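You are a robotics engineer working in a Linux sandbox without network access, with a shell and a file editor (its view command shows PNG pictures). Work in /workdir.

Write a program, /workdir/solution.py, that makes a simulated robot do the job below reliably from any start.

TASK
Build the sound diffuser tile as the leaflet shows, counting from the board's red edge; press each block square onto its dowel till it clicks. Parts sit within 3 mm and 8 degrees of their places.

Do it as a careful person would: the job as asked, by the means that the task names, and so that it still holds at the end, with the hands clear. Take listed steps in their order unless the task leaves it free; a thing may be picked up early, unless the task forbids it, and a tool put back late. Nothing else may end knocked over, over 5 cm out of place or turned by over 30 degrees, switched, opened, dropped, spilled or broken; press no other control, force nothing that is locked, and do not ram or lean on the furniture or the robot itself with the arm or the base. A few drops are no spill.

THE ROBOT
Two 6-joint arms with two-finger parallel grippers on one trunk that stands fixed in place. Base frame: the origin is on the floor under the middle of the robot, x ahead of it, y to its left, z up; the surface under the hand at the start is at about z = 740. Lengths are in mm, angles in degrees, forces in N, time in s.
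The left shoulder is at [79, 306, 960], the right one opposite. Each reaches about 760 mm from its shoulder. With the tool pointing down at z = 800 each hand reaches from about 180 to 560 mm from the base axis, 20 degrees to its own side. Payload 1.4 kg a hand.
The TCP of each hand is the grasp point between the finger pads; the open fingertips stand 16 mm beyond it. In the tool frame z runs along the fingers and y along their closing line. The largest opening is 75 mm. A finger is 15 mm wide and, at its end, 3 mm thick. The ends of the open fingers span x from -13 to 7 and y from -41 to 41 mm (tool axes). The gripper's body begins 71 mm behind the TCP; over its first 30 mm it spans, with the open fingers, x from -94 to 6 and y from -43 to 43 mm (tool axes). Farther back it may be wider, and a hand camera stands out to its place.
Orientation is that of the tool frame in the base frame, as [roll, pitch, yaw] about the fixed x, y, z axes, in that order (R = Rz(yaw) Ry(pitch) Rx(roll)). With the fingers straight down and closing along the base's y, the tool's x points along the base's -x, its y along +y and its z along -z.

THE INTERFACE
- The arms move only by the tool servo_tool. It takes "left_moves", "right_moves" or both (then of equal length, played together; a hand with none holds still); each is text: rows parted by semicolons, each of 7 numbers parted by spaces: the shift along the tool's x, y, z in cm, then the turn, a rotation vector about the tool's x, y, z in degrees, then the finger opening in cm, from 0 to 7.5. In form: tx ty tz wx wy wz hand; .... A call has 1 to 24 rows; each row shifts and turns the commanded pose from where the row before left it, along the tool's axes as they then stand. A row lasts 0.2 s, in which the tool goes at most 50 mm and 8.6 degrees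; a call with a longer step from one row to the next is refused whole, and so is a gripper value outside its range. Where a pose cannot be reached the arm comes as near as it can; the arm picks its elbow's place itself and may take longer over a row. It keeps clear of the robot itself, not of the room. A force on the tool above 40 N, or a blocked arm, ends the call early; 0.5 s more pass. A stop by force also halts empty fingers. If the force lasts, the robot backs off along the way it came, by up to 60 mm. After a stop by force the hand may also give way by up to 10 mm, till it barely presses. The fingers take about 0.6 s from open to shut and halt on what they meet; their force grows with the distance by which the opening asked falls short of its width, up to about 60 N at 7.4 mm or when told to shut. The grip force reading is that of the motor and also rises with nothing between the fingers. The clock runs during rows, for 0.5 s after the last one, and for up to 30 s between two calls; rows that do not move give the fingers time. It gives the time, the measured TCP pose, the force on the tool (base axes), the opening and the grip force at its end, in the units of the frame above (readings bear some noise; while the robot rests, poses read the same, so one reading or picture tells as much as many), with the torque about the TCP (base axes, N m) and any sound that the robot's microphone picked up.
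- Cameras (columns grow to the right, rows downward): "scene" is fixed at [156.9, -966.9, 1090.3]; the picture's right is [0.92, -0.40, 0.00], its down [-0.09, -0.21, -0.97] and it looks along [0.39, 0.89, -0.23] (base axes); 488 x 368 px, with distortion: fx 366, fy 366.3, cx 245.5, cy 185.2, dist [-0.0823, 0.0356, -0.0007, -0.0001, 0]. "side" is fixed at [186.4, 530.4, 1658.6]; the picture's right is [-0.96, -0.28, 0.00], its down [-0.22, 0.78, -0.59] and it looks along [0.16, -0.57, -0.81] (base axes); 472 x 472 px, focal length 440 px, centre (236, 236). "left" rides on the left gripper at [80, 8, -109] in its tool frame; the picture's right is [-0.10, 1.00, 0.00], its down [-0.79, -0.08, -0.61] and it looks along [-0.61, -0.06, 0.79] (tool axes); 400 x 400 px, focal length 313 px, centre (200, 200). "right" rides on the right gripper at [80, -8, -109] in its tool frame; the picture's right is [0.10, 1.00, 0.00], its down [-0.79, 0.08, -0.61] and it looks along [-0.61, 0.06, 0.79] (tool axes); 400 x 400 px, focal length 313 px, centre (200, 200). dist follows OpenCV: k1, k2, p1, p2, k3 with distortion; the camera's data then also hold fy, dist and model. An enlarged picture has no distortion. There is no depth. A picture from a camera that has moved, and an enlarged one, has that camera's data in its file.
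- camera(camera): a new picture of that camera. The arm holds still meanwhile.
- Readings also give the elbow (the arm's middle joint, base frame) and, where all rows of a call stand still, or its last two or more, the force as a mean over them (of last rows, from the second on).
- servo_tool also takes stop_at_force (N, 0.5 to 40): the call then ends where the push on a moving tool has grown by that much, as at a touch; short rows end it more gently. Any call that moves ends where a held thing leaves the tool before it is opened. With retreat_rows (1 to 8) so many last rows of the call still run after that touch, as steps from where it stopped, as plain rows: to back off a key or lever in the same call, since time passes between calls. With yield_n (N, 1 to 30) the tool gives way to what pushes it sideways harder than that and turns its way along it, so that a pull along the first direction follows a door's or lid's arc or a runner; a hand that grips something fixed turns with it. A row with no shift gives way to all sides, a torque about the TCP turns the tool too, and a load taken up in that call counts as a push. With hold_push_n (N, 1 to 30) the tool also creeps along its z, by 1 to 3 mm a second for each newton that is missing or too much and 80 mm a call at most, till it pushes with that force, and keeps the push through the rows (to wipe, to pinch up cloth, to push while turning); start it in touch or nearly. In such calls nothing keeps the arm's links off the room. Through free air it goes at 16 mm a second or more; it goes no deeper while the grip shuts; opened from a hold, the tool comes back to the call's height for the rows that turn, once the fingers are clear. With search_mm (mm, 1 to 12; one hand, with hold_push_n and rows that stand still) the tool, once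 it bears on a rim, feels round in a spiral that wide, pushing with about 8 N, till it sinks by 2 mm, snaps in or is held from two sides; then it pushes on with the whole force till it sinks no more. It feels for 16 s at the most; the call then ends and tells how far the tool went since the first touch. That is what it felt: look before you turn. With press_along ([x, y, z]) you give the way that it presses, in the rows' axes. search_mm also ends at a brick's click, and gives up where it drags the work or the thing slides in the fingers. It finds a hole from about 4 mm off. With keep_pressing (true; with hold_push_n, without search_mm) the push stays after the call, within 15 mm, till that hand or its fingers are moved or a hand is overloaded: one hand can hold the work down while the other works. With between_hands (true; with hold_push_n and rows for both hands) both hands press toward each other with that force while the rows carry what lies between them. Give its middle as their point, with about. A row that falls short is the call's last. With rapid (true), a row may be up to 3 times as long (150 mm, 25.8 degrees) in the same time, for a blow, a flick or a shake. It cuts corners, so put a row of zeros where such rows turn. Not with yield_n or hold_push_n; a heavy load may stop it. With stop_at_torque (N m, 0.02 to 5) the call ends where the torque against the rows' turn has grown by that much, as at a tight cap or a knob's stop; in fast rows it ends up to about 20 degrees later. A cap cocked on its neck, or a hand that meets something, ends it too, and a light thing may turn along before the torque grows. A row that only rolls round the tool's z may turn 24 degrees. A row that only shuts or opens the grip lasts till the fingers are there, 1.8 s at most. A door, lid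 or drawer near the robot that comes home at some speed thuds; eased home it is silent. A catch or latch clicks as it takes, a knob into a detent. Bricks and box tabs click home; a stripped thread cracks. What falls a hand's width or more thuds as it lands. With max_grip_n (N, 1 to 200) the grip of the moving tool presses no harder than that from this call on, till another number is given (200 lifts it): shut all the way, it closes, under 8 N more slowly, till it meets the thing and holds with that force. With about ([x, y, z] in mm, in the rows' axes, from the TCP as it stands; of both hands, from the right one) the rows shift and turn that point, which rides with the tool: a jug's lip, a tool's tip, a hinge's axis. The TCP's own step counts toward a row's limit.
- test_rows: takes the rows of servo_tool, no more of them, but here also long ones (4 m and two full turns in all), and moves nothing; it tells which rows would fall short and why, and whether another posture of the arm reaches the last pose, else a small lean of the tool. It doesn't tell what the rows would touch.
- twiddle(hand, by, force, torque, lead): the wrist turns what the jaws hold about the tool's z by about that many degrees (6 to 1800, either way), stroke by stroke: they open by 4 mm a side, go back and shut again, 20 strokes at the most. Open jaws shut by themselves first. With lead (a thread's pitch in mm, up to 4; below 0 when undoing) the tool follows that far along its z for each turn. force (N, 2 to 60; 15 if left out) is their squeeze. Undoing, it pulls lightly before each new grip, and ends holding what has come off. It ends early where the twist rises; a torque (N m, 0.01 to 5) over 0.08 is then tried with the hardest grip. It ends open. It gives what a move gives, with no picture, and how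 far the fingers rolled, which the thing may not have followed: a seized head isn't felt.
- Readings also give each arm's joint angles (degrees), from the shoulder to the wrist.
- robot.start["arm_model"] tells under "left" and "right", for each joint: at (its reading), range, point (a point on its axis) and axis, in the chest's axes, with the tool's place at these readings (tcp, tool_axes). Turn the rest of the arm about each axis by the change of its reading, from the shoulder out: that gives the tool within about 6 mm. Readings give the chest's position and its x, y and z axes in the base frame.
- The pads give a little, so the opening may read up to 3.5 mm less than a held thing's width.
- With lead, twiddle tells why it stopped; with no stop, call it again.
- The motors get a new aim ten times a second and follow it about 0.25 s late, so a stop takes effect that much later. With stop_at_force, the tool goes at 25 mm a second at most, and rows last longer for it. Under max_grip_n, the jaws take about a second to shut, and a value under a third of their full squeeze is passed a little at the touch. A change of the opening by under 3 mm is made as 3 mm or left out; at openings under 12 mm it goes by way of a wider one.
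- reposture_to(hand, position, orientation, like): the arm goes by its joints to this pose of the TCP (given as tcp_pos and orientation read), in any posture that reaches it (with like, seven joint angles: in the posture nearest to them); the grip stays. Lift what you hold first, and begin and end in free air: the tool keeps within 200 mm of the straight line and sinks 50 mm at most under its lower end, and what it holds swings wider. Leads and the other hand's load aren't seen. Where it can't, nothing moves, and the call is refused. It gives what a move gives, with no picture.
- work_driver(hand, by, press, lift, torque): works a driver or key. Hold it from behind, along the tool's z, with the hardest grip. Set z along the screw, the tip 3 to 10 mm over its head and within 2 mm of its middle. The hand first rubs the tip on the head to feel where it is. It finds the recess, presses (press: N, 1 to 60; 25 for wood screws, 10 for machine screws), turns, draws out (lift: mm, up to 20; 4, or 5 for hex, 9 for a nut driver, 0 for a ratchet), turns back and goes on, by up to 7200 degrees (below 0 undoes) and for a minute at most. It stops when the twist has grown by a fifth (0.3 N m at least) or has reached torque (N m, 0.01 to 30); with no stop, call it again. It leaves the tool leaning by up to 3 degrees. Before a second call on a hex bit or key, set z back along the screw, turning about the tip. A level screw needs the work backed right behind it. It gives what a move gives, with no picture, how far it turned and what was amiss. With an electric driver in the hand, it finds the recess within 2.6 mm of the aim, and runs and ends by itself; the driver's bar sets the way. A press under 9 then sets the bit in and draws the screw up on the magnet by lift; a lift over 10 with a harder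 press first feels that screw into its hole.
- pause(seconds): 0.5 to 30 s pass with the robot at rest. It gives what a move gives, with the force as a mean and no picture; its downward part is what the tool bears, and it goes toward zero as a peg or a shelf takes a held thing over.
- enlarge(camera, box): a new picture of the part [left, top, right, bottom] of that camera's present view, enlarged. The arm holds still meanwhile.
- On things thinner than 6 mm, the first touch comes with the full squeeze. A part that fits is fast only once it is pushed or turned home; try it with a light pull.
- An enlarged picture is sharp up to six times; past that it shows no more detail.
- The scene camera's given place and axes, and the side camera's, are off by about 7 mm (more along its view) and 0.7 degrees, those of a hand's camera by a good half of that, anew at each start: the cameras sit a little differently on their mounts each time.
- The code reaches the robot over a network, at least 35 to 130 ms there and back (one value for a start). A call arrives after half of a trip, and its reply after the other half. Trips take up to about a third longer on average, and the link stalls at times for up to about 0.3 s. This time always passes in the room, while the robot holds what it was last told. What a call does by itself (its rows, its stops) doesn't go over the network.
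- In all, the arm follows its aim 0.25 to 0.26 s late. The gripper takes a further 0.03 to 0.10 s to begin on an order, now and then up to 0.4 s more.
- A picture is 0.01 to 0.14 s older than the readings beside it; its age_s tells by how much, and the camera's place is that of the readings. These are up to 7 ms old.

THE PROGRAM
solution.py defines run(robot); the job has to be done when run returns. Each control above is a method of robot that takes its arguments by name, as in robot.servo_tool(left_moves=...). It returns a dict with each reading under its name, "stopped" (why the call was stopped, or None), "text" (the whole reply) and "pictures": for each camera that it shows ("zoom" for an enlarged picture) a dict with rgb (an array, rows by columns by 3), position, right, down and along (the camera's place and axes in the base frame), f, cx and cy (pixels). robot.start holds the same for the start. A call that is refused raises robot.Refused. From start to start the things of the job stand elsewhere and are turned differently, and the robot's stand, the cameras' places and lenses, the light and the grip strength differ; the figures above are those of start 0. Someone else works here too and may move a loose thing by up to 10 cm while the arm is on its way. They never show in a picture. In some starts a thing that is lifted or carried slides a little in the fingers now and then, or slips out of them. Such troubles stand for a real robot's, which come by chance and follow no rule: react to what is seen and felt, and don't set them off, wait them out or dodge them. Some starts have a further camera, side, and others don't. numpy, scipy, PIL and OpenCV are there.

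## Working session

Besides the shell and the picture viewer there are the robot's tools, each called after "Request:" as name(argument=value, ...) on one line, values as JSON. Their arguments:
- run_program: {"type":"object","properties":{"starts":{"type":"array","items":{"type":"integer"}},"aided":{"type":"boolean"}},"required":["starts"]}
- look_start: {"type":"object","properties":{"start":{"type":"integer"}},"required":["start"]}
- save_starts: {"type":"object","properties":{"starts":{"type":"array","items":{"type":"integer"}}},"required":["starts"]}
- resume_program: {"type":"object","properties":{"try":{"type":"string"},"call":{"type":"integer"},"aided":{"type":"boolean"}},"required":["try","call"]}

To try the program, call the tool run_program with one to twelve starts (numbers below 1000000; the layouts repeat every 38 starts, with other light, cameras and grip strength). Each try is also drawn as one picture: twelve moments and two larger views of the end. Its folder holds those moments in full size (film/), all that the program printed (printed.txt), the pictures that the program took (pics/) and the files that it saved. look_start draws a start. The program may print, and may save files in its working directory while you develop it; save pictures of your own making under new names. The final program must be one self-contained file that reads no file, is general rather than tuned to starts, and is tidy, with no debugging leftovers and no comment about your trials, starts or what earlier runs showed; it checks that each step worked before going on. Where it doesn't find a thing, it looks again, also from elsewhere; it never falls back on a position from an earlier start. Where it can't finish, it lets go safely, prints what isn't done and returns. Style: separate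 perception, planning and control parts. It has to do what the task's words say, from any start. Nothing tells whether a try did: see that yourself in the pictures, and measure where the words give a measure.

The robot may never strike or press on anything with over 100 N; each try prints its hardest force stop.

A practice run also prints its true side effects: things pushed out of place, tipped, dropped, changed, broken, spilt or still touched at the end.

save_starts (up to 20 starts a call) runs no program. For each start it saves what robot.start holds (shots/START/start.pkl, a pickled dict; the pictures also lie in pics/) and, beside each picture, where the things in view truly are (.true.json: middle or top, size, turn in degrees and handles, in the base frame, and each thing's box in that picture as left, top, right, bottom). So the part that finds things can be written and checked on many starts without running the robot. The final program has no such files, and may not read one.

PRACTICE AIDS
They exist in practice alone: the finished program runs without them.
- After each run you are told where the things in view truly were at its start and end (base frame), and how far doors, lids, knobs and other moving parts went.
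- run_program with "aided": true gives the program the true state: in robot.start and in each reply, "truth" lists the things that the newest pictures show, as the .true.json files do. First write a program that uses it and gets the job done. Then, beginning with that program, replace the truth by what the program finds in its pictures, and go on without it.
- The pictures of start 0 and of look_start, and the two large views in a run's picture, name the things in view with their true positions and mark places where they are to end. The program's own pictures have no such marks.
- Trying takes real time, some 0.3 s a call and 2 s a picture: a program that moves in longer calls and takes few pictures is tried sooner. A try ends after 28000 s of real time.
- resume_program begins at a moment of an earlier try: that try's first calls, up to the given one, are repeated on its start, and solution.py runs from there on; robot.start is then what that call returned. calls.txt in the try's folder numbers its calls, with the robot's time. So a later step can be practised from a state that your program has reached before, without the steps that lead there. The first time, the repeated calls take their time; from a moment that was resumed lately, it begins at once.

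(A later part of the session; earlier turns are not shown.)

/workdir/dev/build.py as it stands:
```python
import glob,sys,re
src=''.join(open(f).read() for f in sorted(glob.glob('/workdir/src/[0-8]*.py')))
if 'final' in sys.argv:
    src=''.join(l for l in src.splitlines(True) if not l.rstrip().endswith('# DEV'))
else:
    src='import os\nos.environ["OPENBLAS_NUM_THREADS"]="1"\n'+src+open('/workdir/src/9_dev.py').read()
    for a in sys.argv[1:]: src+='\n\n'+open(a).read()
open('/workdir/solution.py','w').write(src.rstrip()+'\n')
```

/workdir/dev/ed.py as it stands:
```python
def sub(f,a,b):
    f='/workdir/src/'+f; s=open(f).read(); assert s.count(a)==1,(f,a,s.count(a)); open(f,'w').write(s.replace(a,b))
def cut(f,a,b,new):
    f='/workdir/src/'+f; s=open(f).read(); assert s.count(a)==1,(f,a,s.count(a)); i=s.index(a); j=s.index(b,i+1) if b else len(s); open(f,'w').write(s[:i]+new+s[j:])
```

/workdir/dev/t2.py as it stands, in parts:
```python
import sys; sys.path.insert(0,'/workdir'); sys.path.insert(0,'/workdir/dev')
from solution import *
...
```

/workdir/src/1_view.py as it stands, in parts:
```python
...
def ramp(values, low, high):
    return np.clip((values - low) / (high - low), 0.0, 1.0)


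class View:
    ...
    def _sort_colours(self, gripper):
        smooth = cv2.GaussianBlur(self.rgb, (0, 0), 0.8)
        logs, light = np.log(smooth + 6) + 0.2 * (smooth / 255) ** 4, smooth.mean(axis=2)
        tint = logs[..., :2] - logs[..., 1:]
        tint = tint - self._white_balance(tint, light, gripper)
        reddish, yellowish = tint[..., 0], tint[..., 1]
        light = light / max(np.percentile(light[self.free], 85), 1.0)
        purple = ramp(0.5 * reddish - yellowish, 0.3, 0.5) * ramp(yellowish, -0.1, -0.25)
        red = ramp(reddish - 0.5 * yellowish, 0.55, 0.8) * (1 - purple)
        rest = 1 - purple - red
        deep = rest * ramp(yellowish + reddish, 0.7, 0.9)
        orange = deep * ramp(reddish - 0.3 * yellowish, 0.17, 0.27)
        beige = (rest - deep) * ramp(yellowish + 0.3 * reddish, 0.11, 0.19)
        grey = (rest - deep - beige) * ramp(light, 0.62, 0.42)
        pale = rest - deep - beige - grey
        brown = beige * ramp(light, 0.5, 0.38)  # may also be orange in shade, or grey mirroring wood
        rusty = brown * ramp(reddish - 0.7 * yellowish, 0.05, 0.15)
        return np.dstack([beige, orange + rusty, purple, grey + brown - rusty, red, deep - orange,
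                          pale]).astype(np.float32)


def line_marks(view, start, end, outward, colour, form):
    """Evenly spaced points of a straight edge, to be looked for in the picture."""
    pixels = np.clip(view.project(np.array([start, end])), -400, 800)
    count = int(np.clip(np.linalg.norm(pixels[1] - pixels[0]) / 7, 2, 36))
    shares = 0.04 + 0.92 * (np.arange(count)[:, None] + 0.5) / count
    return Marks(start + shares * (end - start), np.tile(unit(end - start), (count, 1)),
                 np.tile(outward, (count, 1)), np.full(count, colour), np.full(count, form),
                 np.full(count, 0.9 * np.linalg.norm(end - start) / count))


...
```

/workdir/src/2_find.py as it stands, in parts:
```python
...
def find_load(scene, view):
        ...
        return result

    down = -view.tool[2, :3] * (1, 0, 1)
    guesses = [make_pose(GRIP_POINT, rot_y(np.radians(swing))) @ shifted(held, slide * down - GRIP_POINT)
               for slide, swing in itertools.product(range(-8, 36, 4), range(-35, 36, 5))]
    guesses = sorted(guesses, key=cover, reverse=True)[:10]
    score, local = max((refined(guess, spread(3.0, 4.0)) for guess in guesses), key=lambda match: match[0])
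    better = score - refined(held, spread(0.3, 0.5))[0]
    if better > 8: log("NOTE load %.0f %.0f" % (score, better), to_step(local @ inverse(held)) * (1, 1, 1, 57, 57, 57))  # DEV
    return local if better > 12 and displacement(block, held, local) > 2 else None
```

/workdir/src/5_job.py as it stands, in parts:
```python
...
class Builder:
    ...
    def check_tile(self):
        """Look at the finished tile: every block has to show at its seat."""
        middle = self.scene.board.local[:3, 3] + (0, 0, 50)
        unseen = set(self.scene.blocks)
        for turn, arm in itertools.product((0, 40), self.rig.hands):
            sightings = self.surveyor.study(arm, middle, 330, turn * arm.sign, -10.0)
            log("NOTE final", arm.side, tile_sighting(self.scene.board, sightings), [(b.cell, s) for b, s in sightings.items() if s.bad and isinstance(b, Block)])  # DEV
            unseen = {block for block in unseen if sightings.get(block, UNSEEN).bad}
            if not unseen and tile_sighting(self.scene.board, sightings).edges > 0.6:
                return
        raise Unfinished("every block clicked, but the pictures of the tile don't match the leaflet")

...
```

```bash
cd /workdir; cat > /tmp/e.py <<'EOF'
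import sys; sys.path.insert(0,'/workdir/dev')
from ed import *
cut('1_view.py','        rusty = brown * ramp','def line_marks','''        rusty = brown * ramp(reddish - 0.7 * yellowish, 0.05, 0.15)
        salmon = (beige - brown) * ramp(reddish - 0.7 * yellowish, 0.12, 0.19)  # orange in glare
        return np.dstack([beige - salmon, orange + rusty + salmon, purple, grey + brown - rusty, red,
                          deep - orange, pale]).astype(np.float32)


''')
EOF
python3 /tmp/e.py; python3 dev/build.py; cat dev/t3.py; sed -n '1,/^def displacement/p' src/2_find.py
```

```text
import sys,glob; sys.path.insert(0,'/workdir')
import solution as S
from solution import *
for run in sys.argv[1:]:
    fs=sorted(glob.glob('/workdir/runs/%s/dump/*survey.pkl'%run))
    sc,_=load_dump(fs[-1]); views=[]; T={}
    for f in fs:
        d=pickle.load(open(f,'rb')); v=View(sc.arms[d['side']],d['picture'],d['opening']); v.tool,v.camera=d['poses']; views.append(v)
        for t in d['truth']: T[t['name'].split()[0],tuple(t['centre'])]=1
    for b in sc.blocks: sc.remove(b)
    out=[]
    off=[np.array(c[:2]) for k,c in T if k=='dowel'][0]-sc.board.local[:2,3]
    def lg(_,kind,xy,q):
        e=min([np.hypot(*(xy+off-c[:2])) for k,c in T if k==kind]); out.append((1-(len(sc.blocks)>0 and sc.blocks[-1].kind=='beige' or bool(out) and out[-1][0]==0),kind,xy,q,e))
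    S.log=lg; t=time.time()
    find_blocks(sc,views)
    print(run,len(sc.blocks),'%.0fs'%(time.time()-t),'true:',' '.join('%s%.2f%s'%(k[0],q,'*'*(l<.6)) for l,k,xy,q,e in out if e<9),'| false:',' '.join('%s%.2f(%d,%d)'%(k[0],q,*xy) for l,k,xy,q,e in out if e>=9 and q>.25))
WORK_ORIGIN, WORK_SPAN = np.array([120.0, -620.0]), np.array([800.0, 1240.0])
NEAREST_X = 172.0  # of a block in front of the robot's platform
FARTHEST = 745.0  # from an arm's foot, of a block that it might reach


def flatten_level(view, image, height, scale):
    """The image as it lies on a level plane over the work area: rows along y, columns along x."""
    shape = (int(WORK_SPAN[1] / scale), int(WORK_SPAN[0] / scale))
    return view.flatten(image, np.r_[WORK_ORIGIN, height], (scale, 0, 0), (0, scale, 0), shape)


def turned_grid(radius, scale, yaw):
    """The coordinates of a square template's pixels in axes turned by yaw."""
    ticks = scale * np.arange(-int(radius / scale), int(radius / scale) + 1)
    x, y = np.meshgrid(ticks, ticks)
    return x * np.cos(yaw) + y * np.sin(yaw), y * np.cos(yaw) - x * np.sin(yaw)


def correlate(image, template):
    return cv2.filter2D(image, -1, template.astype(np.float32), borderType=cv2.BORDER_CONSTANT)


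def best_spot(score, scale):
    _, value, _, spot = cv2.minMaxLoc(score)
    return value, scale * np.array(spot, float)


def find_board(views):
    """The board's pose, from its wooden square and red edge, or None."""
    scale, half = 4.0, BOARD_SIZE[0] / 2
    total = 0
    for view in views:
        total = total + np.array([flatten_level(view, layer * view.free, TABLE_Z + BOARD_SIZE[2], scale)
                                  for layer in np.moveaxis(view.colours, 2, 0)])
    shares = total / np.maximum(total.sum(axis=0), 1)
    wood, red = shares[BEIGE] + shares[RED], shares[RED]
    tile = wood + 0.7 * shares[[ORANGE, PURPLE]].sum(axis=0) + 0.3 * shares[GREY] - shares[PALE]
    best = (0.45, None)
    for yaw in np.radians(np.arange(0, 360, 4)):
        x, y = turned_grid(160, scale, yaw)
        edge = np.maximum(abs(x), abs(y))
        square, rim = edge < half, (edge >= half) & (edge < half + 12)
        strip = square & (y > half - RED_WIDTH)
        score = (correlate(tile, 0.7 * square / square.sum())
                 - correlate(wood, 0.3 * rim / rim.sum()) + correlate(red, 0.4 * strip / strip.sum()))
        value, spot = best_spot(score, scale)
        if value > best[0]:
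            middle = np.r_[WORK_ORIGIN + spot, TABLE_Z + BOARD_SIZE[2] / 2]
            best = (value, make_pose(middle, rot_z(yaw)))
    return best[1]


def match_board(scene, view):
    """Fit a view of the board, which may show far from where it is expected; returns whether
    it then matches. If it doesn't, the scene stays as it was."""
    before = scene.snapshot()
    best = (0.62, before)
    for search in (False, True):
        scene.restore(before)
        view.place()
        seen = find_board([view]) if search else None
        if seen is not None:
            scene.align(view, scene.board, seen)
        sighting = tile_sighting(scene.board, scene.fit(view, fingers=view.opening > 70))
        log("board", view.arm.side, search, "%d %.2f %d %.2f" % sighting)  # DEV
        if sighting.marks > 100 and sighting.quality > best[0]:
            best = (sighting.quality, scene.snapshot())
        if best[0] > 0.8:
            break
    scene.restore(best[1])
    view.place()
    return best[1] is not before


def find_leaflet(views, board):
    """The pose of the leaflet behind the board, from the outline of its plan, or None."""
    scale, half, shape = 2.5, BOARD_SIZE[0] / 2, (64, 360)
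    x, y = (values / PLAN_SCALE for values in turned_grid(66, scale, 0.0))
    edge = np.maximum(abs(x), abs(y))
    strip = (edge < half) & (y > half - RED_WIDTH)
    templates = (strip, (edge < half) & (edge > 2 * PITCH) & ~strip,
                 (edge > half + 4) & (edge < half + 18) & (y < half))
    layers = [np.dstack([view.colours[..., [RED, BEIGE, PALE]], np.ones(view.free.shape)])
              * view.free[..., None] for view in views]
    best = (0.55, None)
    for gap, yaw in itertools.product(np.arange(90, 240, 6), np.radians([-10, 0, 10])):
        axes = rot_z(yaw - np.pi / 2) @ rot_x(np.pi / 2 - LEAFLET_LEAN)
        origin = np.r_[board.local[:2, 3] + (gap, 0), TABLE_Z] - axes[:, 0] * scale * shape[1] / 2
        total = sum(view.flatten(layer, origin, scale * axes[:, 0], scale * axes[:, 1], shape)
                    for view, layer in zip(views, layers))
        score = sum(correlate(total[..., i] / np.maximum(total[..., 3], 2), part / part.sum())
                    for i, part in enumerate(templates)) / 3
        value, spot = best_spot(score, scale)
        if value > best[0]:
            middle = origin + axes @ np.r_[spot - PLAN_MIDDLE, -LEAFLET_SIZE[2] / 2]
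            best = (value, make_pose(middle, axes))
    return best[1]


def in_sight(scene, view, points, body):
    """Which of a body's points lie in the picture and aren't hidden by other things."""
    pixels = view.project(points)
    depth = cast(view, [other for other in scene.present(view) if other is not body], pixels).depth
    return view.shows(pixels) & (depth > view.to_camera(points)[:, 2])


def colours_at(scene, views, points, body):
    """The mean colour shares at points of a body, over the views that show them, or None."""
    seen = np.concatenate([view.at(view.colours, view.project(points))[in_sight(scene, view, points, body)]
                           for view in views])
    return seen.mean(axis=0) if len(seen) >= len(points) else None


def find_dowels(scene, views):
    """The cells of the board that have a dowel, or None if that isn't plain for some cell."""
    dowels = []
    for cell in CELLS:
        points = transform(scene.board.local, [cell_point(cell, z) for z in (4, 6, 8)])
        shares = colours_at(scene, views, points, scene.board)
        if shares is None or 0.12 < shares[DOWEL] + shares[ORANGE] < 0.45:
            return None
        if shares[DOWEL] + shares[ORANGE] > 0.12:
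            dowels.append(cell)
    return dowels


def read_plan(scene, views):
    """The kind of block that the leaflet shows on each dowel, or None if it isn't plain."""
    patch = np.array(list(itertools.product((-10, 0, 10), (-10, 0, 10), (0,))))
    plan = {}
    for cell in scene.board.dowels:
        points = scene.leaflet.plan_points(cell_point(cell) + patch)
        shares = colours_at(scene, views, points, scene.leaflet)
        if shares is None:
            return None
        votes = shares[[BEIGE, ORANGE, PURPLE, GREY]] + (0, 0, 0, shares[PALE])
        if votes.max() < 0.55:
            return None
        plan[cell] = COLOURS[int(np.argmax(votes))]
    return plan


def leftovers(scene, view, colour):
    """Two layers of the view: what no known thing explains, and what of that has this colour."""
    bodies = scene.present(view)
    labels = cv2.resize(np.float32(render(view, bodies).body), tuple(map(int, view.size)),
                        interpolation=cv2.INTER_NEAREST).astype(int)
    explained = np.zeros(labels.shape)
    for index, body in enumerate(bodies):
        if body is not scene.board or body.colour == colour:
            own = view.colours[..., list(body.own_colours)].sum(axis=2) if body.own_colours else 1
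            explained += (labels == index) * ramp(own, 0.1, 0.5)
    unknown = view.free * (1 - explained)
    return unknown, unknown * ramp(view.colours[..., colour], 0.1, 0.5)


def block_guesses(scene, layers, kind, lying, level):
    """Poses, best first, at which a block resting on that level would explain left-over pixels."""
    scale, length = 2.0, BLOCK_HEIGHTS[kind]
    height, long_side = (BLOCK_WIDTH, length) if lying else (length, BLOCK_WIDTH)
    votes = seen = 0
    for view, (unknown, tinted) in layers.items():
        top = flatten_level(view, np.dstack([tinted, unknown]), level + height, scale)
        below = np.maximum(*(flatten_level(view, unknown - tinted, level + share * height, scale)
                             for share in (0.15, 0.55)))
        votes, seen = votes + top[..., 0] * (1 - 0.6 * below), seen + top[..., 1]
    footprint = np.float32(votes / np.maximum(seen, 1)) ** 2
    yaws = np.radians(np.arange(0, 180 if lying else 90, 10))
    scores = []
    for yaw in yaws:
        x, y = turned_grid(long_side / 2 + 22, scale, yaw)
        edge = np.maximum(abs(x) - long_side / 2, abs(y) - BLOCK_WIDTH / 2)
        face, rim = edge < -1, (edge > 1) & (edge < 8)
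        scores.append(correlate(footprint, face / face.sum() - rim / rim.sum()))
    places = WORK_ORIGIN + scale * np.dstack(np.indices(footprint.shape)[::-1])
    if level > TABLE_Z:
        possible = np.linalg.norm(places - scene.board.local[:2, 3], axis=2) < 0.7 * BOARD_SIZE[0]
    else:
        possible = (places[..., 0] > NEAREST_X) & np.any(
            [np.linalg.norm(places - arm.foot[:2, 3], axis=2) < FARTHEST
             for arm in scene.arms.values()], axis=0)
    score, turn = np.max(scores, axis=0) * possible, np.argmax(scores, axis=0)
    guesses = []
    while len(guesses) < (3 if level > TABLE_Z else 8):
        _, value, _, spot = cv2.minMaxLoc(score)
        if value < 0.2:
            break
        rotation = rot_z(yaws[turn[spot[::-1]]]) @ rot_y(np.pi / 2 if lying else 0.0)
        guesses.append(make_pose(np.r_[places[spot[::-1]], level + height / 2], rotation))
        cv2.circle(score, spot, int(30 / scale), 0, -1)
    return guesses


def try_block(scene, views, block):
    """Fit a supposed block to the views; returns how well it matches, 0 to 1. Nothing else
    in the scene changes."""
    before, cameras = scene.snapshot(), [(view.tool, view.camera) for view in views]
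    scene.add(block)
    scene.doubt_slide(block, 5.0, 8.0)
    scene.doubt(block, block.tumbled * spread(3.0, 6.0))
    corners = transform(block.local, 0.7 * box_corners(block.size))
    worth = {view: np.sum(in_sight(scene, view, corners, block))
             / np.linalg.norm((view.camera[:3, 3] - corners[0]) * (1, 1, 0.6)) for view in views}
    best = [view for view in sorted(views, key=worth.get, reverse=True)[:4] if worth[view]]
    sightings = [scene.fit(view).get(block, UNSEEN) for view in best]
    scene.restore(before)
    for view, poses in zip(views, cameras):
        view.tool, view.camera = poses
    return sum(s.marks * s.colour * s.edges for s in sightings) / (sum(s.marks for s in sightings) + 12)


def best_block(scene, views, kind, guess, tumbled):
    """The block that matches the views best near a guessed pose, and how well it does."""
    best = (0.0, None)
    for turn in np.radians([0, 0, 30, -30]):
        block = Block(kind, make_pose(guess[:3, 3], rot_z(turn) @ guess[:3, :3]))
        block.tumbled = tumbled
        quality = try_block(scene, views, block)
        if quality > best[0]:
            best, guess = (quality, block), block.local
        if not 0.15 < best[0] < 0.7:
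            break
    log("guess", kind, guess[:2, 3], round(best[0], 2), guess[2, 2:])  # DEV
    return best


def find_blocks(scene, views, ghosts=(), tumbled=False):
    """Add to the scene the blocks seen in the views, as many as the plan needs, but none at the
    places of ghosts. The plainest come first: they explain what hides the others. Unless they
    may have tumbled, they stand on the table."""
    wanted, ways = Counter(scene.plan.values()), [(False, TABLE_Z)]
    if tumbled:
        heights = {DOWEL_HEIGHT / 2} | {block.size[2] for block in scene.blocks if block.cell}
        levels = [TABLE_Z] + [TABLE_Z + BOARD_SIZE[2] + height for height in heights]
        ways = list(itertools.product((False, True), levels))
    for least, kind in itertools.product((0.62, 0.56, 0.5), reversed(BLOCK_HEIGHTS)):
        missing = wanted[kind] - sum(block.kind == kind for block in scene.blocks)
        if missing <= 0 or not views:
            continue
        layers = {view: leftovers(scene, view, COLOURS.index(kind)) for view in views}
        found = [best_block(scene, views, kind, guess, tumbled)
                 for way in ways for guess in block_guesses(scene, layers, kind, *way)]
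        for quality, block in sorted(found, key=lambda entry: -entry[0]):
            taken = [other.pose()[:3, 3] for other in scene.resting] + list(ghosts)
            if quality > least and missing and all(
                    np.linalg.norm(place - block.local[:3, 3]) > 28 for place in taken):
                scene.add(block)
                scene.doubt_slide(block, 2.0, 3.0)
                scene.doubt(block, tumbled * spread(1.5, 3.0))
                missing -= 1


def find_hole(scene, view, block):
    """Turn a tumbled block end over end if the view shows that its hole isn't where it is thought
    to be; returns whether that was so."""
    angles = np.radians(np.arange(0, 360, 30))
    for sign in (1, -1):
        rings = [transform(block.local, np.c_[radius * np.cos(angles), radius * np.sin(angles),
                                              np.full(len(angles), sign * block.size[2] / 2)])
                 for radius in (1.2, 2.8, 9.0, 12.0)]
        points = np.concatenate(rings)
        facing = sign * block.local[:3, 2] @ unit(view.camera[:3, 3] - points[0])
        if facing < GRAZING or not in_sight(scene, view, points, block).all():
            continue
        middle, around = np.split(view.at(view.rgb, view.project(points)).mean(axis=1), 2)
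        contrast = np.percentile(middle, 30) / np.median(around)
        log("NOTE hole", block, sign, round(facing, 2), round(contrast, 2), round(np.median(around)))  # DEV
        if contrast < 0.75 if sign > 0 else contrast > 0.9:
            scene.assign(block, None, block.local @ make_pose(rotation=rot_x(np.pi)))
            scene.doubt(block, spread(1.0, 2.0))
            return True
    return False


def displacement(body, first, second):
```

```bash
cd /workdir; (timeout 500 python3 dev/t3.py 028_start76 028_start77 028_start79 028_start84 > /tmp/a.txt 2>&1 &); timeout 500 python3 dev/t3.py 028_start86 028_start89 028_start91 028_start99; sleep 5; cat /tmp/a.txt; sed -i 's/log("NOTE final", arm.side, tile_sighting(self.scene.board, sightings),/log("final", arm.side, "%.2f" % tile_sighting(self.scene.board, sightings).edges,/' src/5_job.py; sed -i 's/log("NOTE hole"/log("hole"/; s/log("NOTE load/log("load/' src/2_find.py; python3 dev/build.py
```

```text
Traceback (most recent call last):
  File "/workdir/dev/t3.py", line 16, in <module>
    find_blocks(sc,views)
    ~~~~~~~~~~~^^^^^^^^^^
  File "/workdir/solution.py", line 1114, in find_blocks
    found = [best_block(scene, views, kind, guess, tumbled)
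             ~~~~~~~~~~^^^^^^^^^^^^^^^^^^^^^^^^^^^^^^^^^^^^
  File "/workdir/solution.py", line 1096, in best_block
    log("guess", kind, guess[:2, 3], round(best[0], 2), guess[2, 2:])  # DEV
    ~~~^^^^^^^^^^^^^^^^^^^^^^^^^^^^^^^^^^^^^^^^^^^^^^^^^^^^^^^^^^^^^^
TypeError: lg() takes 4 positional arguments but 5 were given
Traceback (most recent call last):
  File "/workdir/dev/t3.py", line 16, in <module>
    find_blocks(sc,views)
    ~~~~~~~~~~~^^^^^^^^^^
  File "/workdir/solution.py", line 1114, in find_blocks
    found = [best_block(scene, views, kind, guess, tumbled)
             ~~~~~~~~~~^^^^^^^^^^^^^^^^^^^^^^^^^^^^^^^^^^^^
  File "/workdir/solution.py", line 1096, in best_block
    log("guess", kind, guess[:2, 3], round(best[0], 2), guess[2, 2:])  # DEV
    ~~~^^^^^^^^^^^^^^^^^^^^^^^^^^^^^^^^^^^^^^^^^^^^^^^^^^^^^^^^^^^^^^
TypeError: lg() takes 4 positional arguments but 5 were given
```

Request:
run_program(starts=[16,17,18,20,21,22,24,26,27,28,29,30], aided=true)

```text
start 16: the program ran to its end; ended at 1566 s after 685 calls; force stops 0; side effects: none; picture: runs/029_start16/film.png
truly, at the start (base frame, mm): dowel board middle [365.0, -24.0, 756.0], turned -91.0 degrees; purple block middle [356.0, 190.0, 780.0], turned -159.0 degrees; beige block middle [212.0, 53.0, 755.0], turned 27.0 degrees; grey block middle [440.0, -234.0, 792.0], turned 40.0 degrees; orange block middle [346.0, -191.0, 767.0], turned -157.0 degrees; beige block middle [276.0, -180.0, 755.0], turned 174.0 degrees; grey block middle [481.0, 245.0, 792.0], turned -23.0 degrees; orange block middle [239.0, 246.0, 767.0], turned 106.0 degrees; purple block middle [308.0, -346.0, 780.0], turned -10.0 degrees; orange block middle [451.0, 183.0, 767.0], turned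 166.0 degrees; purple block middle [450.0, 120.0, 780.0], turned -95.0 degrees; beige block middle [224.0, -246.0, 755.0], turned 118.0 degrees; grey block middle [493.0, -337.0, 792.0], turned -24.0 degrees; orange block middle [322.0, -280.0, 767.0], turned -45.0 degrees; beige block middle [339.0, 125.0, 755.0], turned -75.0 degrees; grey block middle [375.0, 259.0, 792.0], turned 86.0 degrees
truly, at the end (base frame, mm): dowel board middle [365.0, -24.0, 756.0], turned -91.0 degrees; purple block middle [356.0, 190.0, 780.0], turned -159.0 degrees; beige block middle [343.0, -84.0, 775.0], turned 178.0 degrees; grey block middle [440.0, -234.0, 792.0], turned 40.0 degrees; orange block middle [480.0, -92.0, 772.0], turned 90.0 degrees; beige block middle [386.0, 35.0, 775.0], turned -92.0 degrees; grey block middle [481.0, 245.0, 792.0], turned -23.0 degrees; orange block middle [346.0, 36.0, 788.0], turned 178.0 degrees; purple block middle [308.0, -346.0, 780.0], turned -10.0 degrees; orange block middle [384.0, -45.0, 788.0], turned -91.0 degrees; purple block middle [450.0, 120.0, 780.0], turned -95.0 degrees; beige block middle [304.0, -43.0, 775.0], turned 178.0 degrees; grey block middle [493.0, -337.0, 792.0], turned -24.0 degrees; orange block middle [423.0, -85.0, 788.0], turned -91.0 degrees; beige block middle [425.0, -5.0, 775.0], turned -92.0 degrees; grey block middle [263.0, 141.0, 792.0], turned 0.0 degrees
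Not finished: no orange block can be brought to the board. Without a block, counting from the red edge: row 1 column 1, row 1 column 3, row 2 column 2, row 2 column 4, row 3 column 3, row 4 column 1, row 4 column 2, row 4 column 4.

start 17: the program ran to its end; ended at 856 s after 383 calls; force stops 0; side effects: none; picture: runs/029_start17/film.png
truly, at the start (base frame, mm): dowel board middle [468.0, 11.0, 756.0], turned -88.0 degrees; purple block middle [314.0, 22.0, 780.0], turned 90.0 degrees; beige block middle [559.0, 277.0, 755.0], turned -57.0 degrees; grey block middle [485.0, -171.0, 792.0], turned -121.0 degrees; orange block middle [408.0, -169.0, 767.0], turned 124.0 degrees; beige block middle [385.0, -272.0, 755.0], turned 175.0 degrees; grey block middle [455.0, 231.0, 792.0], turned -119.0 degrees; orange block middle [509.0, 164.0, 767.0], turned 116.0 degrees; purple block middle [531.0, -320.0, 780.0], turned 170.0 degrees; orange block middle [385.0, 219.0, 767.0], turned 48.0 degrees; purple block middle [660.0, 281.0, 780.0], turned -47.0 degrees; beige block middle [319.0, -254.0, 755.0], turned -95.0 degrees; grey block middle [463.0, -237.0, 792.0], turned -114.0 degrees; orange block middle [315.0, -44.0, 767.0], turned 142.0 degrees; beige block middle [315.0, 129.0, 755.0], turned -20.0 degrees; grey block middle [347.0, 288.0, 792.0], turned 0.0 degrees
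truly, at the end (base frame, mm): dowel board middle [468.0, 11.0, 756.0], turned -88.0 degrees; purple block middle [314.0, 22.0, 780.0], turned 90.0 degrees; beige block middle [559.0, 277.0, 755.0], turned -57.0 degrees; grey block middle [485.0, -171.0, 792.0], turned -121.0 degrees; orange block middle [408.0, -169.0, 767.0], turned 124.0 degrees; beige block middle [385.0, -272.0, 755.0], turned 175.0 degrees; grey block middle [455.0, 231.0, 792.0], turned -119.0 degrees; orange block middle [509.0, 164.0, 767.0], turned 116.0 degrees; purple block middle [531.0, -320.0, 780.0], turned 170.0 degrees; orange block middle [385.0, 219.0, 767.0], turned 48.0 degrees; purple block middle [660.0, 281.0, 780.0], turned -47.0 degrees; beige block middle [319.0, -254.0, 755.0], turned -95.0 degrees; grey block middle [463.0, -237.0, 792.0], turned -114.0 degrees; orange block middle [315.0, -44.0, 767.0], turned 142.0 degrees; beige block middle [315.0, 129.0, 755.0], turned -20.0 degrees; grey block middle [347.0, 288.0, 792.0], turned 0.0 degrees
Not finished: too many steps went wrong. Without a block, counting from the red edge: row 1 column 1, row 1 column 2, row 1 column 3, row 1 column 4, row 2 column 1, row 2 column 2, row 2 column 3, row 2 column 4, row 3 column 1, row 3 column 2, row 3 column 3, row 3 column 4, row 4 column 1, row 4 column 2, row 4 column 3, row 4 column 4.

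start 18: the program ran to its end; ended at 973 s after 513 calls; force stops 0; side effects: none; picture: runs/029_start18/film.png
truly, at the start (base frame, mm): dowel board middle [465.0, -140.0, 756.0], turned -90.0 degrees; purple block middle [346.0, 74.0, 780.0], turned -73.0 degrees; beige block middle [317.0, -1.0, 755.0], turned 122.0 degrees; grey block middle [547.0, -400.0, 792.0], turned 77.0 degrees; orange block middle [312.0, -213.0, 767.0], turned -18.0 degrees; beige block middle [522.0, -292.0, 755.0], turned -66.0 degrees; grey block middle [487.0, 34.0, 792.0], turned -170.0 degrees; orange block middle [440.0, 119.0, 767.0], turned -119.0 degrees; purple block middle [293.0, -290.0, 780.0], turned 86.0 degrees; orange block middle [408.0, 8.0, 767.0], turned -76.0 degrees; purple block middle [512.0, 138.0, 780.0], turned -61.0 degrees; beige block middle [338.0, -389.0, 755.0], turned 146.0 degrees; grey block middle [482.0, -419.0, 792.0], turned -13.0 degrees; orange block middle [419.0, -322.0, 767.0], turned 30.0 degrees; beige block middle [318.0, -101.0, 755.0], turned -31.0 degrees; grey block middle [584.0, 139.0, 792.0], turned -140.0 degrees
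truly, at the end (base frame, mm): dowel board middle [464.0, -141.0, 756.0], turned -90.0 degrees; purple block middle [524.0, -80.0, 800.0], turned -90.0 degrees; beige block middle [404.0, -161.0, 775.0], turned -90.0 degrees; grey block middle [484.0, -120.0, 813.0], turned 180.0 degrees; orange block middle [484.0, -160.0, 788.0], turned -1.0 degrees; beige block middle [444.0, -201.0, 775.0], turned 0.0 degrees; grey block middle [404.0, -201.0, 813.0], turned -90.0 degrees; orange block middle [404.0, -121.0, 788.0], turned 89.0 degrees; purple block middle [484.0, -200.0, 800.0], turned 180.0 degrees; orange block middle [444.0, -81.0, 788.0], turned 180.0 degrees; purple block middle [444.0, -161.0, 800.0], turned -1.0 degrees; beige block middle [484.0, -80.0, 775.0], turned 0.0 degrees; grey block middle [524.0, -160.0, 813.0], turned 0.0 degrees; orange block middle [524.0, -200.0, 788.0], turned 91.0 degrees; beige block middle [524.0, -120.0, 775.0], turned 0.0 degrees; grey block middle [404.0, -81.0, 813.0], turned -90.0 degrees
The tile is built: every block clicked onto its dowel.

start 20: the program ran to its end; ended at 1150 s after 590 calls; force stops 0; side effects: none; picture: runs/029_start20/film.png
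truly, at the start (base frame, mm): dowel board middle [521.0, -152.0, 756.0], turned -90.0 degrees; purple block middle [517.0, 86.0, 780.0], turned -47.0 degrees; beige block middle [741.0, 164.0, 755.0], turned -137.0 degrees; grey block middle [666.0, -409.0, 792.0], turned -164.0 degrees; orange block middle [556.0, -340.0, 767.0], turned -176.0 degrees; beige block middle [554.0, -434.0, 755.0], turned 48.0 degrees; grey block middle [589.0, 42.0, 792.0], turned -25.0 degrees; orange block middle [533.0, 172.0, 767.0], turned -50.0 degrees; purple block middle [372.0, -433.0, 780.0], turned -44.0 degrees; orange block middle [414.0, 144.0, 767.0], turned -69.0 degrees; purple block middle [351.0, -73.0, 780.0], turned -137.0 degrees; beige block middle [468.0, -418.0, 755.0], turned -37.0 degrees; grey block middle [385.0, -262.0, 792.0], turned -89.0 degrees; orange block middle [365.0, -143.0, 767.0], turned 77.0 degrees; beige block middle [499.0, 7.0, 755.0], turned -93.0 degrees; grey block middle [406.0, 10.0, 792.0], turned -109.0 degrees
truly, at the end (base frame, mm): dowel board middle [519.0, -153.0, 756.0], turned -90.0 degrees; purple block middle [499.0, -173.0, 800.0], turned 179.0 degrees; beige block middle [459.0, -172.0, 775.0], turned -91.0 degrees; grey block middle [459.0, -212.0, 813.0], turned -90.0 degrees; orange block middle [579.0, -213.0, 788.0], turned 179.0 degrees; beige block middle [499.0, -213.0, 775.0], turned 90.0 degrees; grey block middle [460.0, -92.0, 813.0], turned -91.0 degrees; orange block middle [459.0, -132.0, 788.0], turned -1.0 degrees; purple block middle [539.0, -213.0, 800.0], turned -91.0 degrees; orange block middle [500.0, -93.0, 788.0], turned -91.0 degrees; purple block middle [580.0, -93.0, 800.0], turned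 180.0 degrees; beige block middle [540.0, -93.0, 775.0], turned -91.0 degrees; grey block middle [539.0, -133.0, 813.0], turned 178.0 degrees; orange block middle [539.0, -173.0, 788.0], turned 89.0 degrees; beige block middle [579.0, -133.0, 775.0], turned 179.0 degrees; grey block middle [579.0, -173.0, 813.0], turned -91.0 degrees
The tile is built: every block clicked onto its dowel.

start 21: the program ran to its end; ended at 991 s after 508 calls; force stops 0; side effects: none; picture: runs/029_start21/film.png
truly, at the start (base frame, mm): dowel board middle [465.0, -40.0, 756.0], turned -90.0 degrees; purple block middle [376.0, 249.0, 780.0], turned 20.0 degrees; beige block middle [305.0, 37.0, 755.0], turned -18.0 degrees; grey block middle [414.0, -264.0, 792.0], turned -35.0 degrees; orange block middle [320.0, -80.0, 767.0], turned 127.0 degrees; beige block middle [432.0, 109.0, 755.0], turned 45.0 degrees; grey block middle [355.0, 157.0, 792.0], turned 9.0 degrees; orange block middle [311.0, 243.0, 767.0], turned 76.0 degrees; purple block middle [319.0, -221.0, 780.0], turned 49.0 degrees; orange block middle [497.0, 182.0, 767.0], turned -57.0 degrees; purple block middle [427.0, 178.0, 780.0], turned 88.0 degrees; beige block middle [519.0, -205.0, 755.0], turned 78.0 degrees; grey block middle [503.0, -271.0, 792.0], turned 2.0 degrees; orange block middle [337.0, -305.0, 767.0], turned 83.0 degrees; beige block middle [518.0, 107.0, 755.0], turned -138.0 degrees; grey block middle [567.0, 176.0, 792.0], turned 1.0 degrees
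truly, at the end (base frame, mm): dowel board middle [464.0, -40.0, 756.0], turned -90.0 degrees; purple block middle [444.0, -60.0, 800.0], turned 90.0 degrees; beige block middle [524.0, -20.0, 775.0], turned -90.0 degrees; grey block middle [484.0, -20.0, 813.0], turned 0.0 degrees; orange block middle [524.0, -100.0, 788.0], turned 90.0 degrees; beige block middle [404.0, -60.0, 775.0], turned -1.0 degrees; grey block middle [524.0, -60.0, 813.0], turned -89.0 degrees; orange block middle [444.0, 20.0, 788.0], turned 90.0 degrees; purple block middle [484.0, -100.0, 800.0], turned 0.0 degrees; orange block middle [404.0, -20.0, 788.0], turned 180.0 degrees; purple block middle [524.0, 20.0, 800.0], turned 90.0 degrees; beige block middle [444.0, -100.0, 775.0], turned 0.0 degrees; grey block middle [404.0, -100.0, 813.0], turned -90.0 degrees; orange block middle [484.0, -60.0, 788.0], turned -90.0 degrees; beige block middle [484.0, 20.0, 775.0], turned 90.0 degrees; grey block middle [404.0, 20.0, 813.0], turned -90.0 degrees
The tile is built: every block clicked onto its dowel.

start 22: the program ran to its end; ended at 1278 s after 663 calls; force stops 0; side effects: none; picture: runs/029_start22/film.png
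truly, at the start (base frame, mm): dowel board middle [518.0, -135.0, 756.0], turned -91.0 degrees; purple block middle [368.0, -74.0, 780.0], turned 62.0 degrees; beige block middle [620.0, 103.0, 755.0], turned -32.0 degrees; grey block middle [480.0, -365.0, 792.0], turned -96.0 degrees; orange block middle [579.0, -447.0, 767.0], turned -136.0 degrees; beige block middle [512.0, 33.0, 755.0], turned -13.0 degrees; grey block middle [536.0, 112.0, 792.0], turned 81.0 degrees; orange block middle [705.0, 179.0, 767.0], turned -128.0 degrees; purple block middle [421.0, -302.0, 780.0], turned -30.0 degrees; orange block middle [534.0, -303.0, 767.0], turned -24.0 degrees; purple block middle [414.0, 100.0, 780.0], turned -7.0 degrees; beige block middle [610.0, -299.0, 755.0], turned 123.0 degrees; grey block middle [563.0, -363.0, 792.0], turned -89.0 degrees; orange block middle [361.0, -398.0, 767.0], turned -66.0 degrees; beige block middle [369.0, -159.0, 755.0], turned 92.0 degrees; grey block middle [393.0, 39.0, 792.0], turned 174.0 degrees
truly, at the end (base frame, mm): dowel board middle [518.0, -135.0, 756.0], turned -91.0 degrees; purple block middle [537.0, -196.0, 800.0], turned 0.0 degrees; beige block middle [497.0, -195.0, 775.0], turned -2.0 degrees; grey block middle [458.0, -75.0, 813.0], turned 0.0 degrees; orange block middle [498.0, -75.0, 788.0], turned 179.0 degrees; beige block middle [538.0, -76.0, 775.0], turned 0.0 degrees; grey block middle [457.0, -195.0, 813.0], turned 179.0 degrees; orange block middle [458.0, -115.0, 788.0], turned 89.0 degrees; purple block middle [578.0, -76.0, 800.0], turned 0.0 degrees; orange block middle [577.0, -196.0, 788.0], turned -91.0 degrees; purple block middle [498.0, -155.0, 800.0], turned 0.0 degrees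; beige block middle [458.0, -155.0, 775.0], turned 90.0 degrees; grey block middle [538.0, -116.0, 813.0], turned -91.0 degrees; orange block middle [538.0, -156.0, 788.0], turned -1.0 degrees; beige block middle [578.0, -116.0, 775.0], turned -2.0 degrees; grey block middle [578.0, -156.0, 813.0], turned 180.0 degrees
The tile is built: every block clicked onto its dowel.

start 24: the program ran to its end; ended at 1487 s after 798 calls; force stops 0; side effects: none; picture: runs/029_start24/film.png
truly, at the start (base frame, mm): dowel board middle [416.0, -138.0, 756.0], turned -91.0 degrees; purple block middle [360.0, 12.0, 780.0], turned -35.0 degrees; beige block middle [268.0, -61.0, 755.0], turned -155.0 degrees; grey block middle [518.0, -396.0, 792.0], turned -133.0 degrees; orange block middle [288.0, -374.0, 767.0], turned 119.0 degrees; beige block middle [670.0, -410.0, 755.0], turned 160.0 degrees; grey block middle [408.0, 163.0, 792.0], turned -9.0 degrees; orange block middle [265.0, 5.0, 767.0], turned 69.0 degrees; purple block middle [433.0, -415.0, 780.0], turned 52.0 degrees; orange block middle [416.0, 82.0, 767.0], turned 70.0 degrees; purple block middle [495.0, 60.0, 780.0], turned -115.0 degrees; beige block middle [331.0, -306.0, 755.0], turned 110.0 degrees; grey block middle [442.0, -323.0, 792.0], turned 103.0 degrees; orange block middle [359.0, -436.0, 767.0], turned 63.0 degrees; beige block middle [429.0, 21.0, 755.0], turned -84.0 degrees; grey block middle [507.0, 146.0, 792.0], turned 1.0 degrees
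truly, at the end (base frame, mm): dowel board middle [415.0, -140.0, 756.0], turned -91.0 degrees; purple block middle [476.0, -80.0, 800.0], turned -91.0 degrees; beige block middle [436.0, -80.0, 775.0], turned -1.0 degrees; grey block middle [475.0, -160.0, 813.0], turned -91.0 degrees; orange block middle [435.0, -160.0, 788.0], turned 179.0 degrees; beige block middle [355.0, -159.0, 775.0], turned -1.0 degrees; grey block middle [354.0, -199.0, 813.0], turned -1.0 degrees; orange block middle [474.0, -200.0, 788.0], turned 90.0 degrees; purple block middle [434.0, -200.0, 800.0], turned 89.0 degrees; orange block middle [396.0, -79.0, 788.0], turned 179.0 degrees; purple block middle [395.0, -159.0, 800.0], turned 180.0 degrees; beige block middle [475.0, -120.0, 775.0], turned 179.0 degrees; grey block middle [435.0, -120.0, 813.0], turned 180.0 degrees; orange block middle [355.0, -119.0, 788.0], turned 89.0 degrees; beige block middle [394.0, -199.0, 775.0], turned -1.0 degrees; grey block middle [356.0, -79.0, 813.0], turned -1.0 degrees
The tile is built: every block clicked onto its dowel.

start 26: the program ran to its end; ended at 936 s after 507 calls; force stops 0; side effects: none; picture: runs/029_start26/film.png
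truly, at the start (base frame, mm): dowel board middle [468.0, 42.0, 756.0], turned -91.0 degrees; purple block middle [410.0, 278.0, 780.0], turned 147.0 degrees; beige block middle [529.0, 214.0, 755.0], turned 100.0 degrees; grey block middle [552.0, -286.0, 792.0], turned -120.0 degrees; orange block middle [394.0, -281.0, 767.0], turned 169.0 degrees; beige block middle [330.0, -129.0, 755.0], turned -172.0 degrees; grey block middle [524.0, 294.0, 792.0], turned 177.0 degrees; orange block middle [332.0, 228.0, 767.0], turned 105.0 degrees; purple block middle [530.0, -207.0, 780.0], turned -64.0 degrees; orange block middle [310.0, 89.0, 767.0], turned 110.0 degrees; purple block middle [312.0, 17.0, 780.0], turned 0.0 degrees; beige block middle [324.0, -65.0, 755.0], turned 77.0 degrees; grey block middle [442.0, -185.0, 792.0], turned -59.0 degrees; orange block middle [456.0, -274.0, 767.0], turned 179.0 degrees; beige block middle [327.0, 292.0, 755.0], turned -170.0 degrees; grey block middle [610.0, 330.0, 792.0], turned 127.0 degrees
truly, at the end (base frame, mm): dowel board middle [468.0, 42.0, 756.0], turned -91.0 degrees; purple block middle [528.0, 102.0, 800.0], turned 89.0 degrees; beige block middle [488.0, 102.0, 775.0], turned -91.0 degrees; grey block middle [408.0, 103.0, 813.0], turned 180.0 degrees; orange block middle [527.0, -18.0, 788.0], turned 179.0 degrees; beige block middle [528.0, 62.0, 775.0], turned -91.0 degrees; grey block middle [488.0, 62.0, 813.0], turned 89.0 degrees; orange block middle [448.0, 103.0, 788.0], turned 89.0 degrees; purple block middle [487.0, -18.0, 800.0], turned -1.0 degrees; orange block middle [487.0, 22.0, 788.0], turned 89.0 degrees; purple block middle [447.0, 23.0, 800.0], turned -91.0 degrees;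 beige block middle [447.0, -17.0, 775.0], turned 89.0 degrees; grey block middle [407.0, -17.0, 813.0], turned -91.0 degrees; orange block middle [408.0, 63.0, 788.0], turned 179.0 degrees; beige block middle [407.0, 23.0, 775.0], turned 179.0 degrees; grey block middle [527.0, 22.0, 813.0], turned 90.0 degrees
The tile is built: every block clicked onto its dowel.

start 27: the program ran to its end; ended at 2061 s after 1179 calls; force stops 0; side effects: none; picture: runs/029_start27/film.png
truly, at the start (base frame, mm): dowel board middle [406.0, -30.0, 756.0], turned -91.0 degrees; purple block middle [456.0, 243.0, 780.0], turned 104.0 degrees; beige block middle [262.0, -40.0, 755.0], turned -31.0 degrees; grey block middle [382.0, -318.0, 792.0], turned -110.0 degrees; orange block middle [301.0, -235.0, 767.0], turned -88.0 degrees; beige block middle [393.0, -216.0, 755.0], turned 10.0 degrees; grey block middle [330.0, 126.0, 792.0], turned 10.0 degrees; orange block middle [261.0, 42.0, 767.0], turned -151.0 degrees; purple block middle [499.0, -191.0, 780.0], turned -106.0 degrees; orange block middle [494.0, 168.0, 767.0], turned -45.0 degrees; purple block middle [319.0, 195.0, 780.0], turned -104.0 degrees; beige block middle [300.0, -326.0, 755.0], turned -80.0 degrees; grey block middle [458.0, -286.0, 792.0], turned 92.0 degrees; orange block middle [572.0, -336.0, 767.0], turned -4.0 degrees; beige block middle [393.0, 125.0, 755.0], turned -151.0 degrees; grey block middle [610.0, 239.0, 792.0], turned -149.0 degrees
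truly, at the end (base frame, mm): dowel board middle [405.0, -31.0, 756.0], turned -91.0 degrees; purple block middle [385.0, -50.0, 800.0], turned 89.0 degrees; beige block middle [427.0, 29.0, 775.0], turned -1.0 degrees; grey block middle [382.0, -318.0, 792.0], turned -110.0 degrees; orange block middle [464.0, -92.0, 788.0], turned -91.0 degrees; beige block middle [466.0, -12.0, 775.0], turned 89.0 degrees; grey block middle [330.0, 126.0, 792.0], turned 10.0 degrees; orange block middle [425.0, -51.0, 788.0], turned 179.0 degrees; purple block middle [424.0, -91.0, 800.0], turned -91.0 degrees; orange block middle [387.0, 30.0, 788.0], turned -1.0 degrees; purple block middle [467.0, 28.0, 800.0], turned 89.0 degrees; beige block middle [384.0, -90.0, 775.0], turned -91.0 degrees; grey block middle [458.0, -286.0, 792.0], turned 92.0 degrees; orange block middle [346.0, -9.0, 788.0], turned 90.0 degrees; beige block middle [345.0, -49.0, 775.0], turned -92.0 degrees; grey block middle [610.0, 239.0, 792.0], turned -149.0 degrees
Not finished: no purple block can be brought to the board. Without a block, counting from the red edge: row 1 column 3, row 2 column 2, row 4 column 1, row 4 column 4.

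start 28: the program ran to its end; ended at 1023 s after 534 calls; force stops 0; side effects: none; picture: runs/029_start28/film.png
truly, at the start (base frame, mm): dowel board middle [469.0, -60.0, 756.0], turned -84.0 degrees; purple block middle [375.0, 97.0, 780.0], turned -33.0 degrees; beige block middle [304.0, 16.0, 755.0], turned 138.0 degrees; grey block middle [340.0, -365.0, 792.0], turned 71.0 degrees; orange block middle [313.0, -199.0, 767.0], turned -125.0 degrees; beige block middle [464.0, -297.0, 755.0], turned -70.0 degrees; grey block middle [396.0, 190.0, 792.0], turned -171.0 degrees; orange block middle [335.0, 168.0, 767.0], turned -100.0 degrees; purple block middle [543.0, -233.0, 780.0], turned 87.0 degrees; orange block middle [490.0, 250.0, 767.0], turned -43.0 degrees; purple block middle [528.0, 169.0, 780.0], turned 0.0 degrees; beige block middle [316.0, -88.0, 755.0], turned -120.0 degrees; grey block middle [418.0, -221.0, 792.0], turned -18.0 degrees; orange block middle [395.0, -293.0, 767.0], turned 116.0 degrees; beige block middle [463.0, 111.0, 755.0], turned -86.0 degrees; grey block middle [718.0, 226.0, 792.0], turned 99.0 degrees
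truly, at the end (base frame, mm): dowel board middle [469.0, -61.0, 756.0], turned -84.0 degrees; purple block middle [451.0, -84.0, 800.0], turned 97.0 degrees; beige block middle [482.0, 0.0, 775.0], turned -174.0 degrees; grey block middle [531.0, -75.0, 813.0], turned 6.0 degrees; orange block middle [535.0, -115.0, 788.0], turned -84.0 degrees; beige block middle [455.0, -123.0, 775.0], turned -84.0 degrees; grey block middle [403.0, -8.0, 813.0], turned 96.0 degrees; orange block middle [407.0, -48.0, 788.0], turned -174.0 degrees; purple block middle [495.0, -119.0, 800.0], turned 96.0 degrees; orange block middle [443.0, -4.0, 788.0], turned 6.0 degrees; purple block middle [522.0, 5.0, 800.0], turned 96.0 degrees; beige block middle [526.0, -35.0, 775.0], turned -174.0 degrees; grey block middle [487.0, -39.0, 813.0], turned 6.0 degrees; orange block middle [491.0, -79.0, 788.0], turned -84.0 degrees; beige block middle [411.0, -88.0, 775.0], turned 6.0 degrees; grey block middle [416.0, -128.0, 813.0], turned -174.0 degrees
The tile is built: every block clicked onto its dowel.

start 29: the program ran to its end; ended at 917 s after 499 calls; force stops 0; side effects: none; picture: runs/029_start29/film.png
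truly, at the start (base frame, mm): dowel board middle [420.0, -64.0, 756.0], turned -85.0 degrees; purple block middle [386.0, 244.0, 780.0], turned 87.0 degrees; beige block middle [259.0, 61.0, 755.0], turned 139.0 degrees; grey block middle [266.0, -104.0, 792.0], turned -133.0 degrees; orange block middle [387.0, -329.0, 767.0], turned 178.0 degrees; beige block middle [473.0, -218.0, 755.0], turned -33.0 degrees; grey block middle [493.0, 175.0, 792.0], turned -151.0 degrees; orange block middle [339.0, 167.0, 767.0], turned -150.0 degrees; purple block middle [267.0, -178.0, 780.0], turned 19.0 degrees; orange block middle [489.0, 269.0, 767.0], turned 48.0 degrees; purple block middle [422.0, 113.0, 780.0], turned 84.0 degrees; beige block middle [463.0, -309.0, 755.0], turned 155.0 degrees; grey block middle [383.0, -259.0, 792.0], turned -132.0 degrees; orange block middle [576.0, -320.0, 767.0], turned 172.0 degrees; beige block middle [261.0, -3.0, 755.0], turned 89.0 degrees; grey block middle [582.0, 246.0, 792.0], turned 164.0 degrees
truly, at the end (base frame, mm): dowel board middle [419.0, -65.0, 756.0], turned -85.0 degrees; purple block middle [401.0, -86.0, 800.0], turned 95.0 degrees; beige block middle [433.0, -3.0, 775.0], turned -175.0 degrees; grey block middle [437.0, -43.0, 813.0], turned -85.0 degrees; orange block middle [485.0, -119.0, 788.0], turned -85.0 degrees; beige block middle [477.0, -39.0, 775.0], turned 5.0 degrees; grey block middle [354.0, -11.0, 813.0], turned 95.0 degrees; orange block middle [394.0, -7.0, 788.0], turned -85.0 degrees; purple block middle [445.0, -122.0, 800.0], turned 95.0 degrees; orange block middle [358.0, -50.0, 788.0], turned -85.0 degrees; purple block middle [473.0, 1.0, 800.0], turned -175.0 degrees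; beige block middle [405.0, -126.0, 775.0], turned 95.0 degrees; grey block middle [481.0, -79.0, 813.0], turned -174.0 degrees; orange block middle [441.0, -83.0, 788.0], turned -85.0 degrees; beige block middle [361.0, -90.0, 775.0], turned -175.0 degrees; grey block middle [365.0, -130.0, 813.0], turned 95.0 degrees
The tile is built: every block clicked onto its dowel.

start 30: the program ran to its end; ended at 911 s after 495 calls; force stops 0; side effects: none; picture: runs/029_start30/film.png
truly, at the start (base frame, mm): dowel board middle [447.0, 51.0, 756.0], turned -89.0 degrees; purple block middle [301.0, 206.0, 780.0], turned 14.0 degrees; beige block middle [367.0, 270.0, 755.0], turned 44.0 degrees; grey block middle [433.0, -217.0, 792.0], turned -170.0 degrees; orange block middle [420.0, -126.0, 767.0], turned 158.0 degrees; beige block middle [529.0, -92.0, 755.0], turned -165.0 degrees; grey block middle [533.0, 288.0, 792.0], turned -38.0 degrees; orange block middle [448.0, 315.0, 767.0], turned 62.0 degrees; purple block middle [342.0, -138.0, 780.0], turned 129.0 degrees; orange block middle [381.0, 343.0, 767.0], turned -8.0 degrees; purple block middle [556.0, 360.0, 780.0], turned 2.0 degrees; beige block middle [297.0, -19.0, 755.0], turned 52.0 degrees; grey block middle [560.0, -210.0, 792.0], turned -30.0 degrees; orange block middle [299.0, 62.0, 767.0], turned 64.0 degrees; beige block middle [449.0, 207.0, 755.0], turned -46.0 degrees; grey block middle [664.0, 363.0, 792.0], turned 109.0 degrees
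truly, at the end (base frame, mm): dowel board middle [447.0, 52.0, 756.0], turned -89.0 degrees; purple block middle [505.0, 113.0, 800.0], turned 1.0 degrees; beige block middle [465.0, 112.0, 775.0], turned -179.0 degrees; grey block middle [388.0, -10.0, 813.0], turned -179.0 degrees; orange block middle [467.0, 32.0, 788.0], turned -178.0 degrees; beige block middle [387.0, 30.0, 775.0], turned -89.0 degrees; grey block middle [507.0, 33.0, 813.0], turned -89.0 degrees; orange block middle [386.0, 70.0, 788.0], turned -90.0 degrees; purple block middle [427.0, 31.0, 800.0], turned -178.0 degrees; orange block middle [425.0, 111.0, 788.0], turned 0.0 degrees; purple block middle [468.0, -8.0, 800.0], turned -89.0 degrees; beige block middle [428.0, -9.0, 775.0], turned 91.0 degrees; grey block middle [385.0, 110.0, 813.0], turned 2.0 degrees; orange block middle [508.0, -7.0, 788.0], turned 1.0 degrees; beige block middle [506.0, 73.0, 775.0], turned -89.0 degrees; grey block middle [466.0, 72.0, 813.0], turned 2.0 degrees
The tile is built: every block clicked onto its dowel.
```

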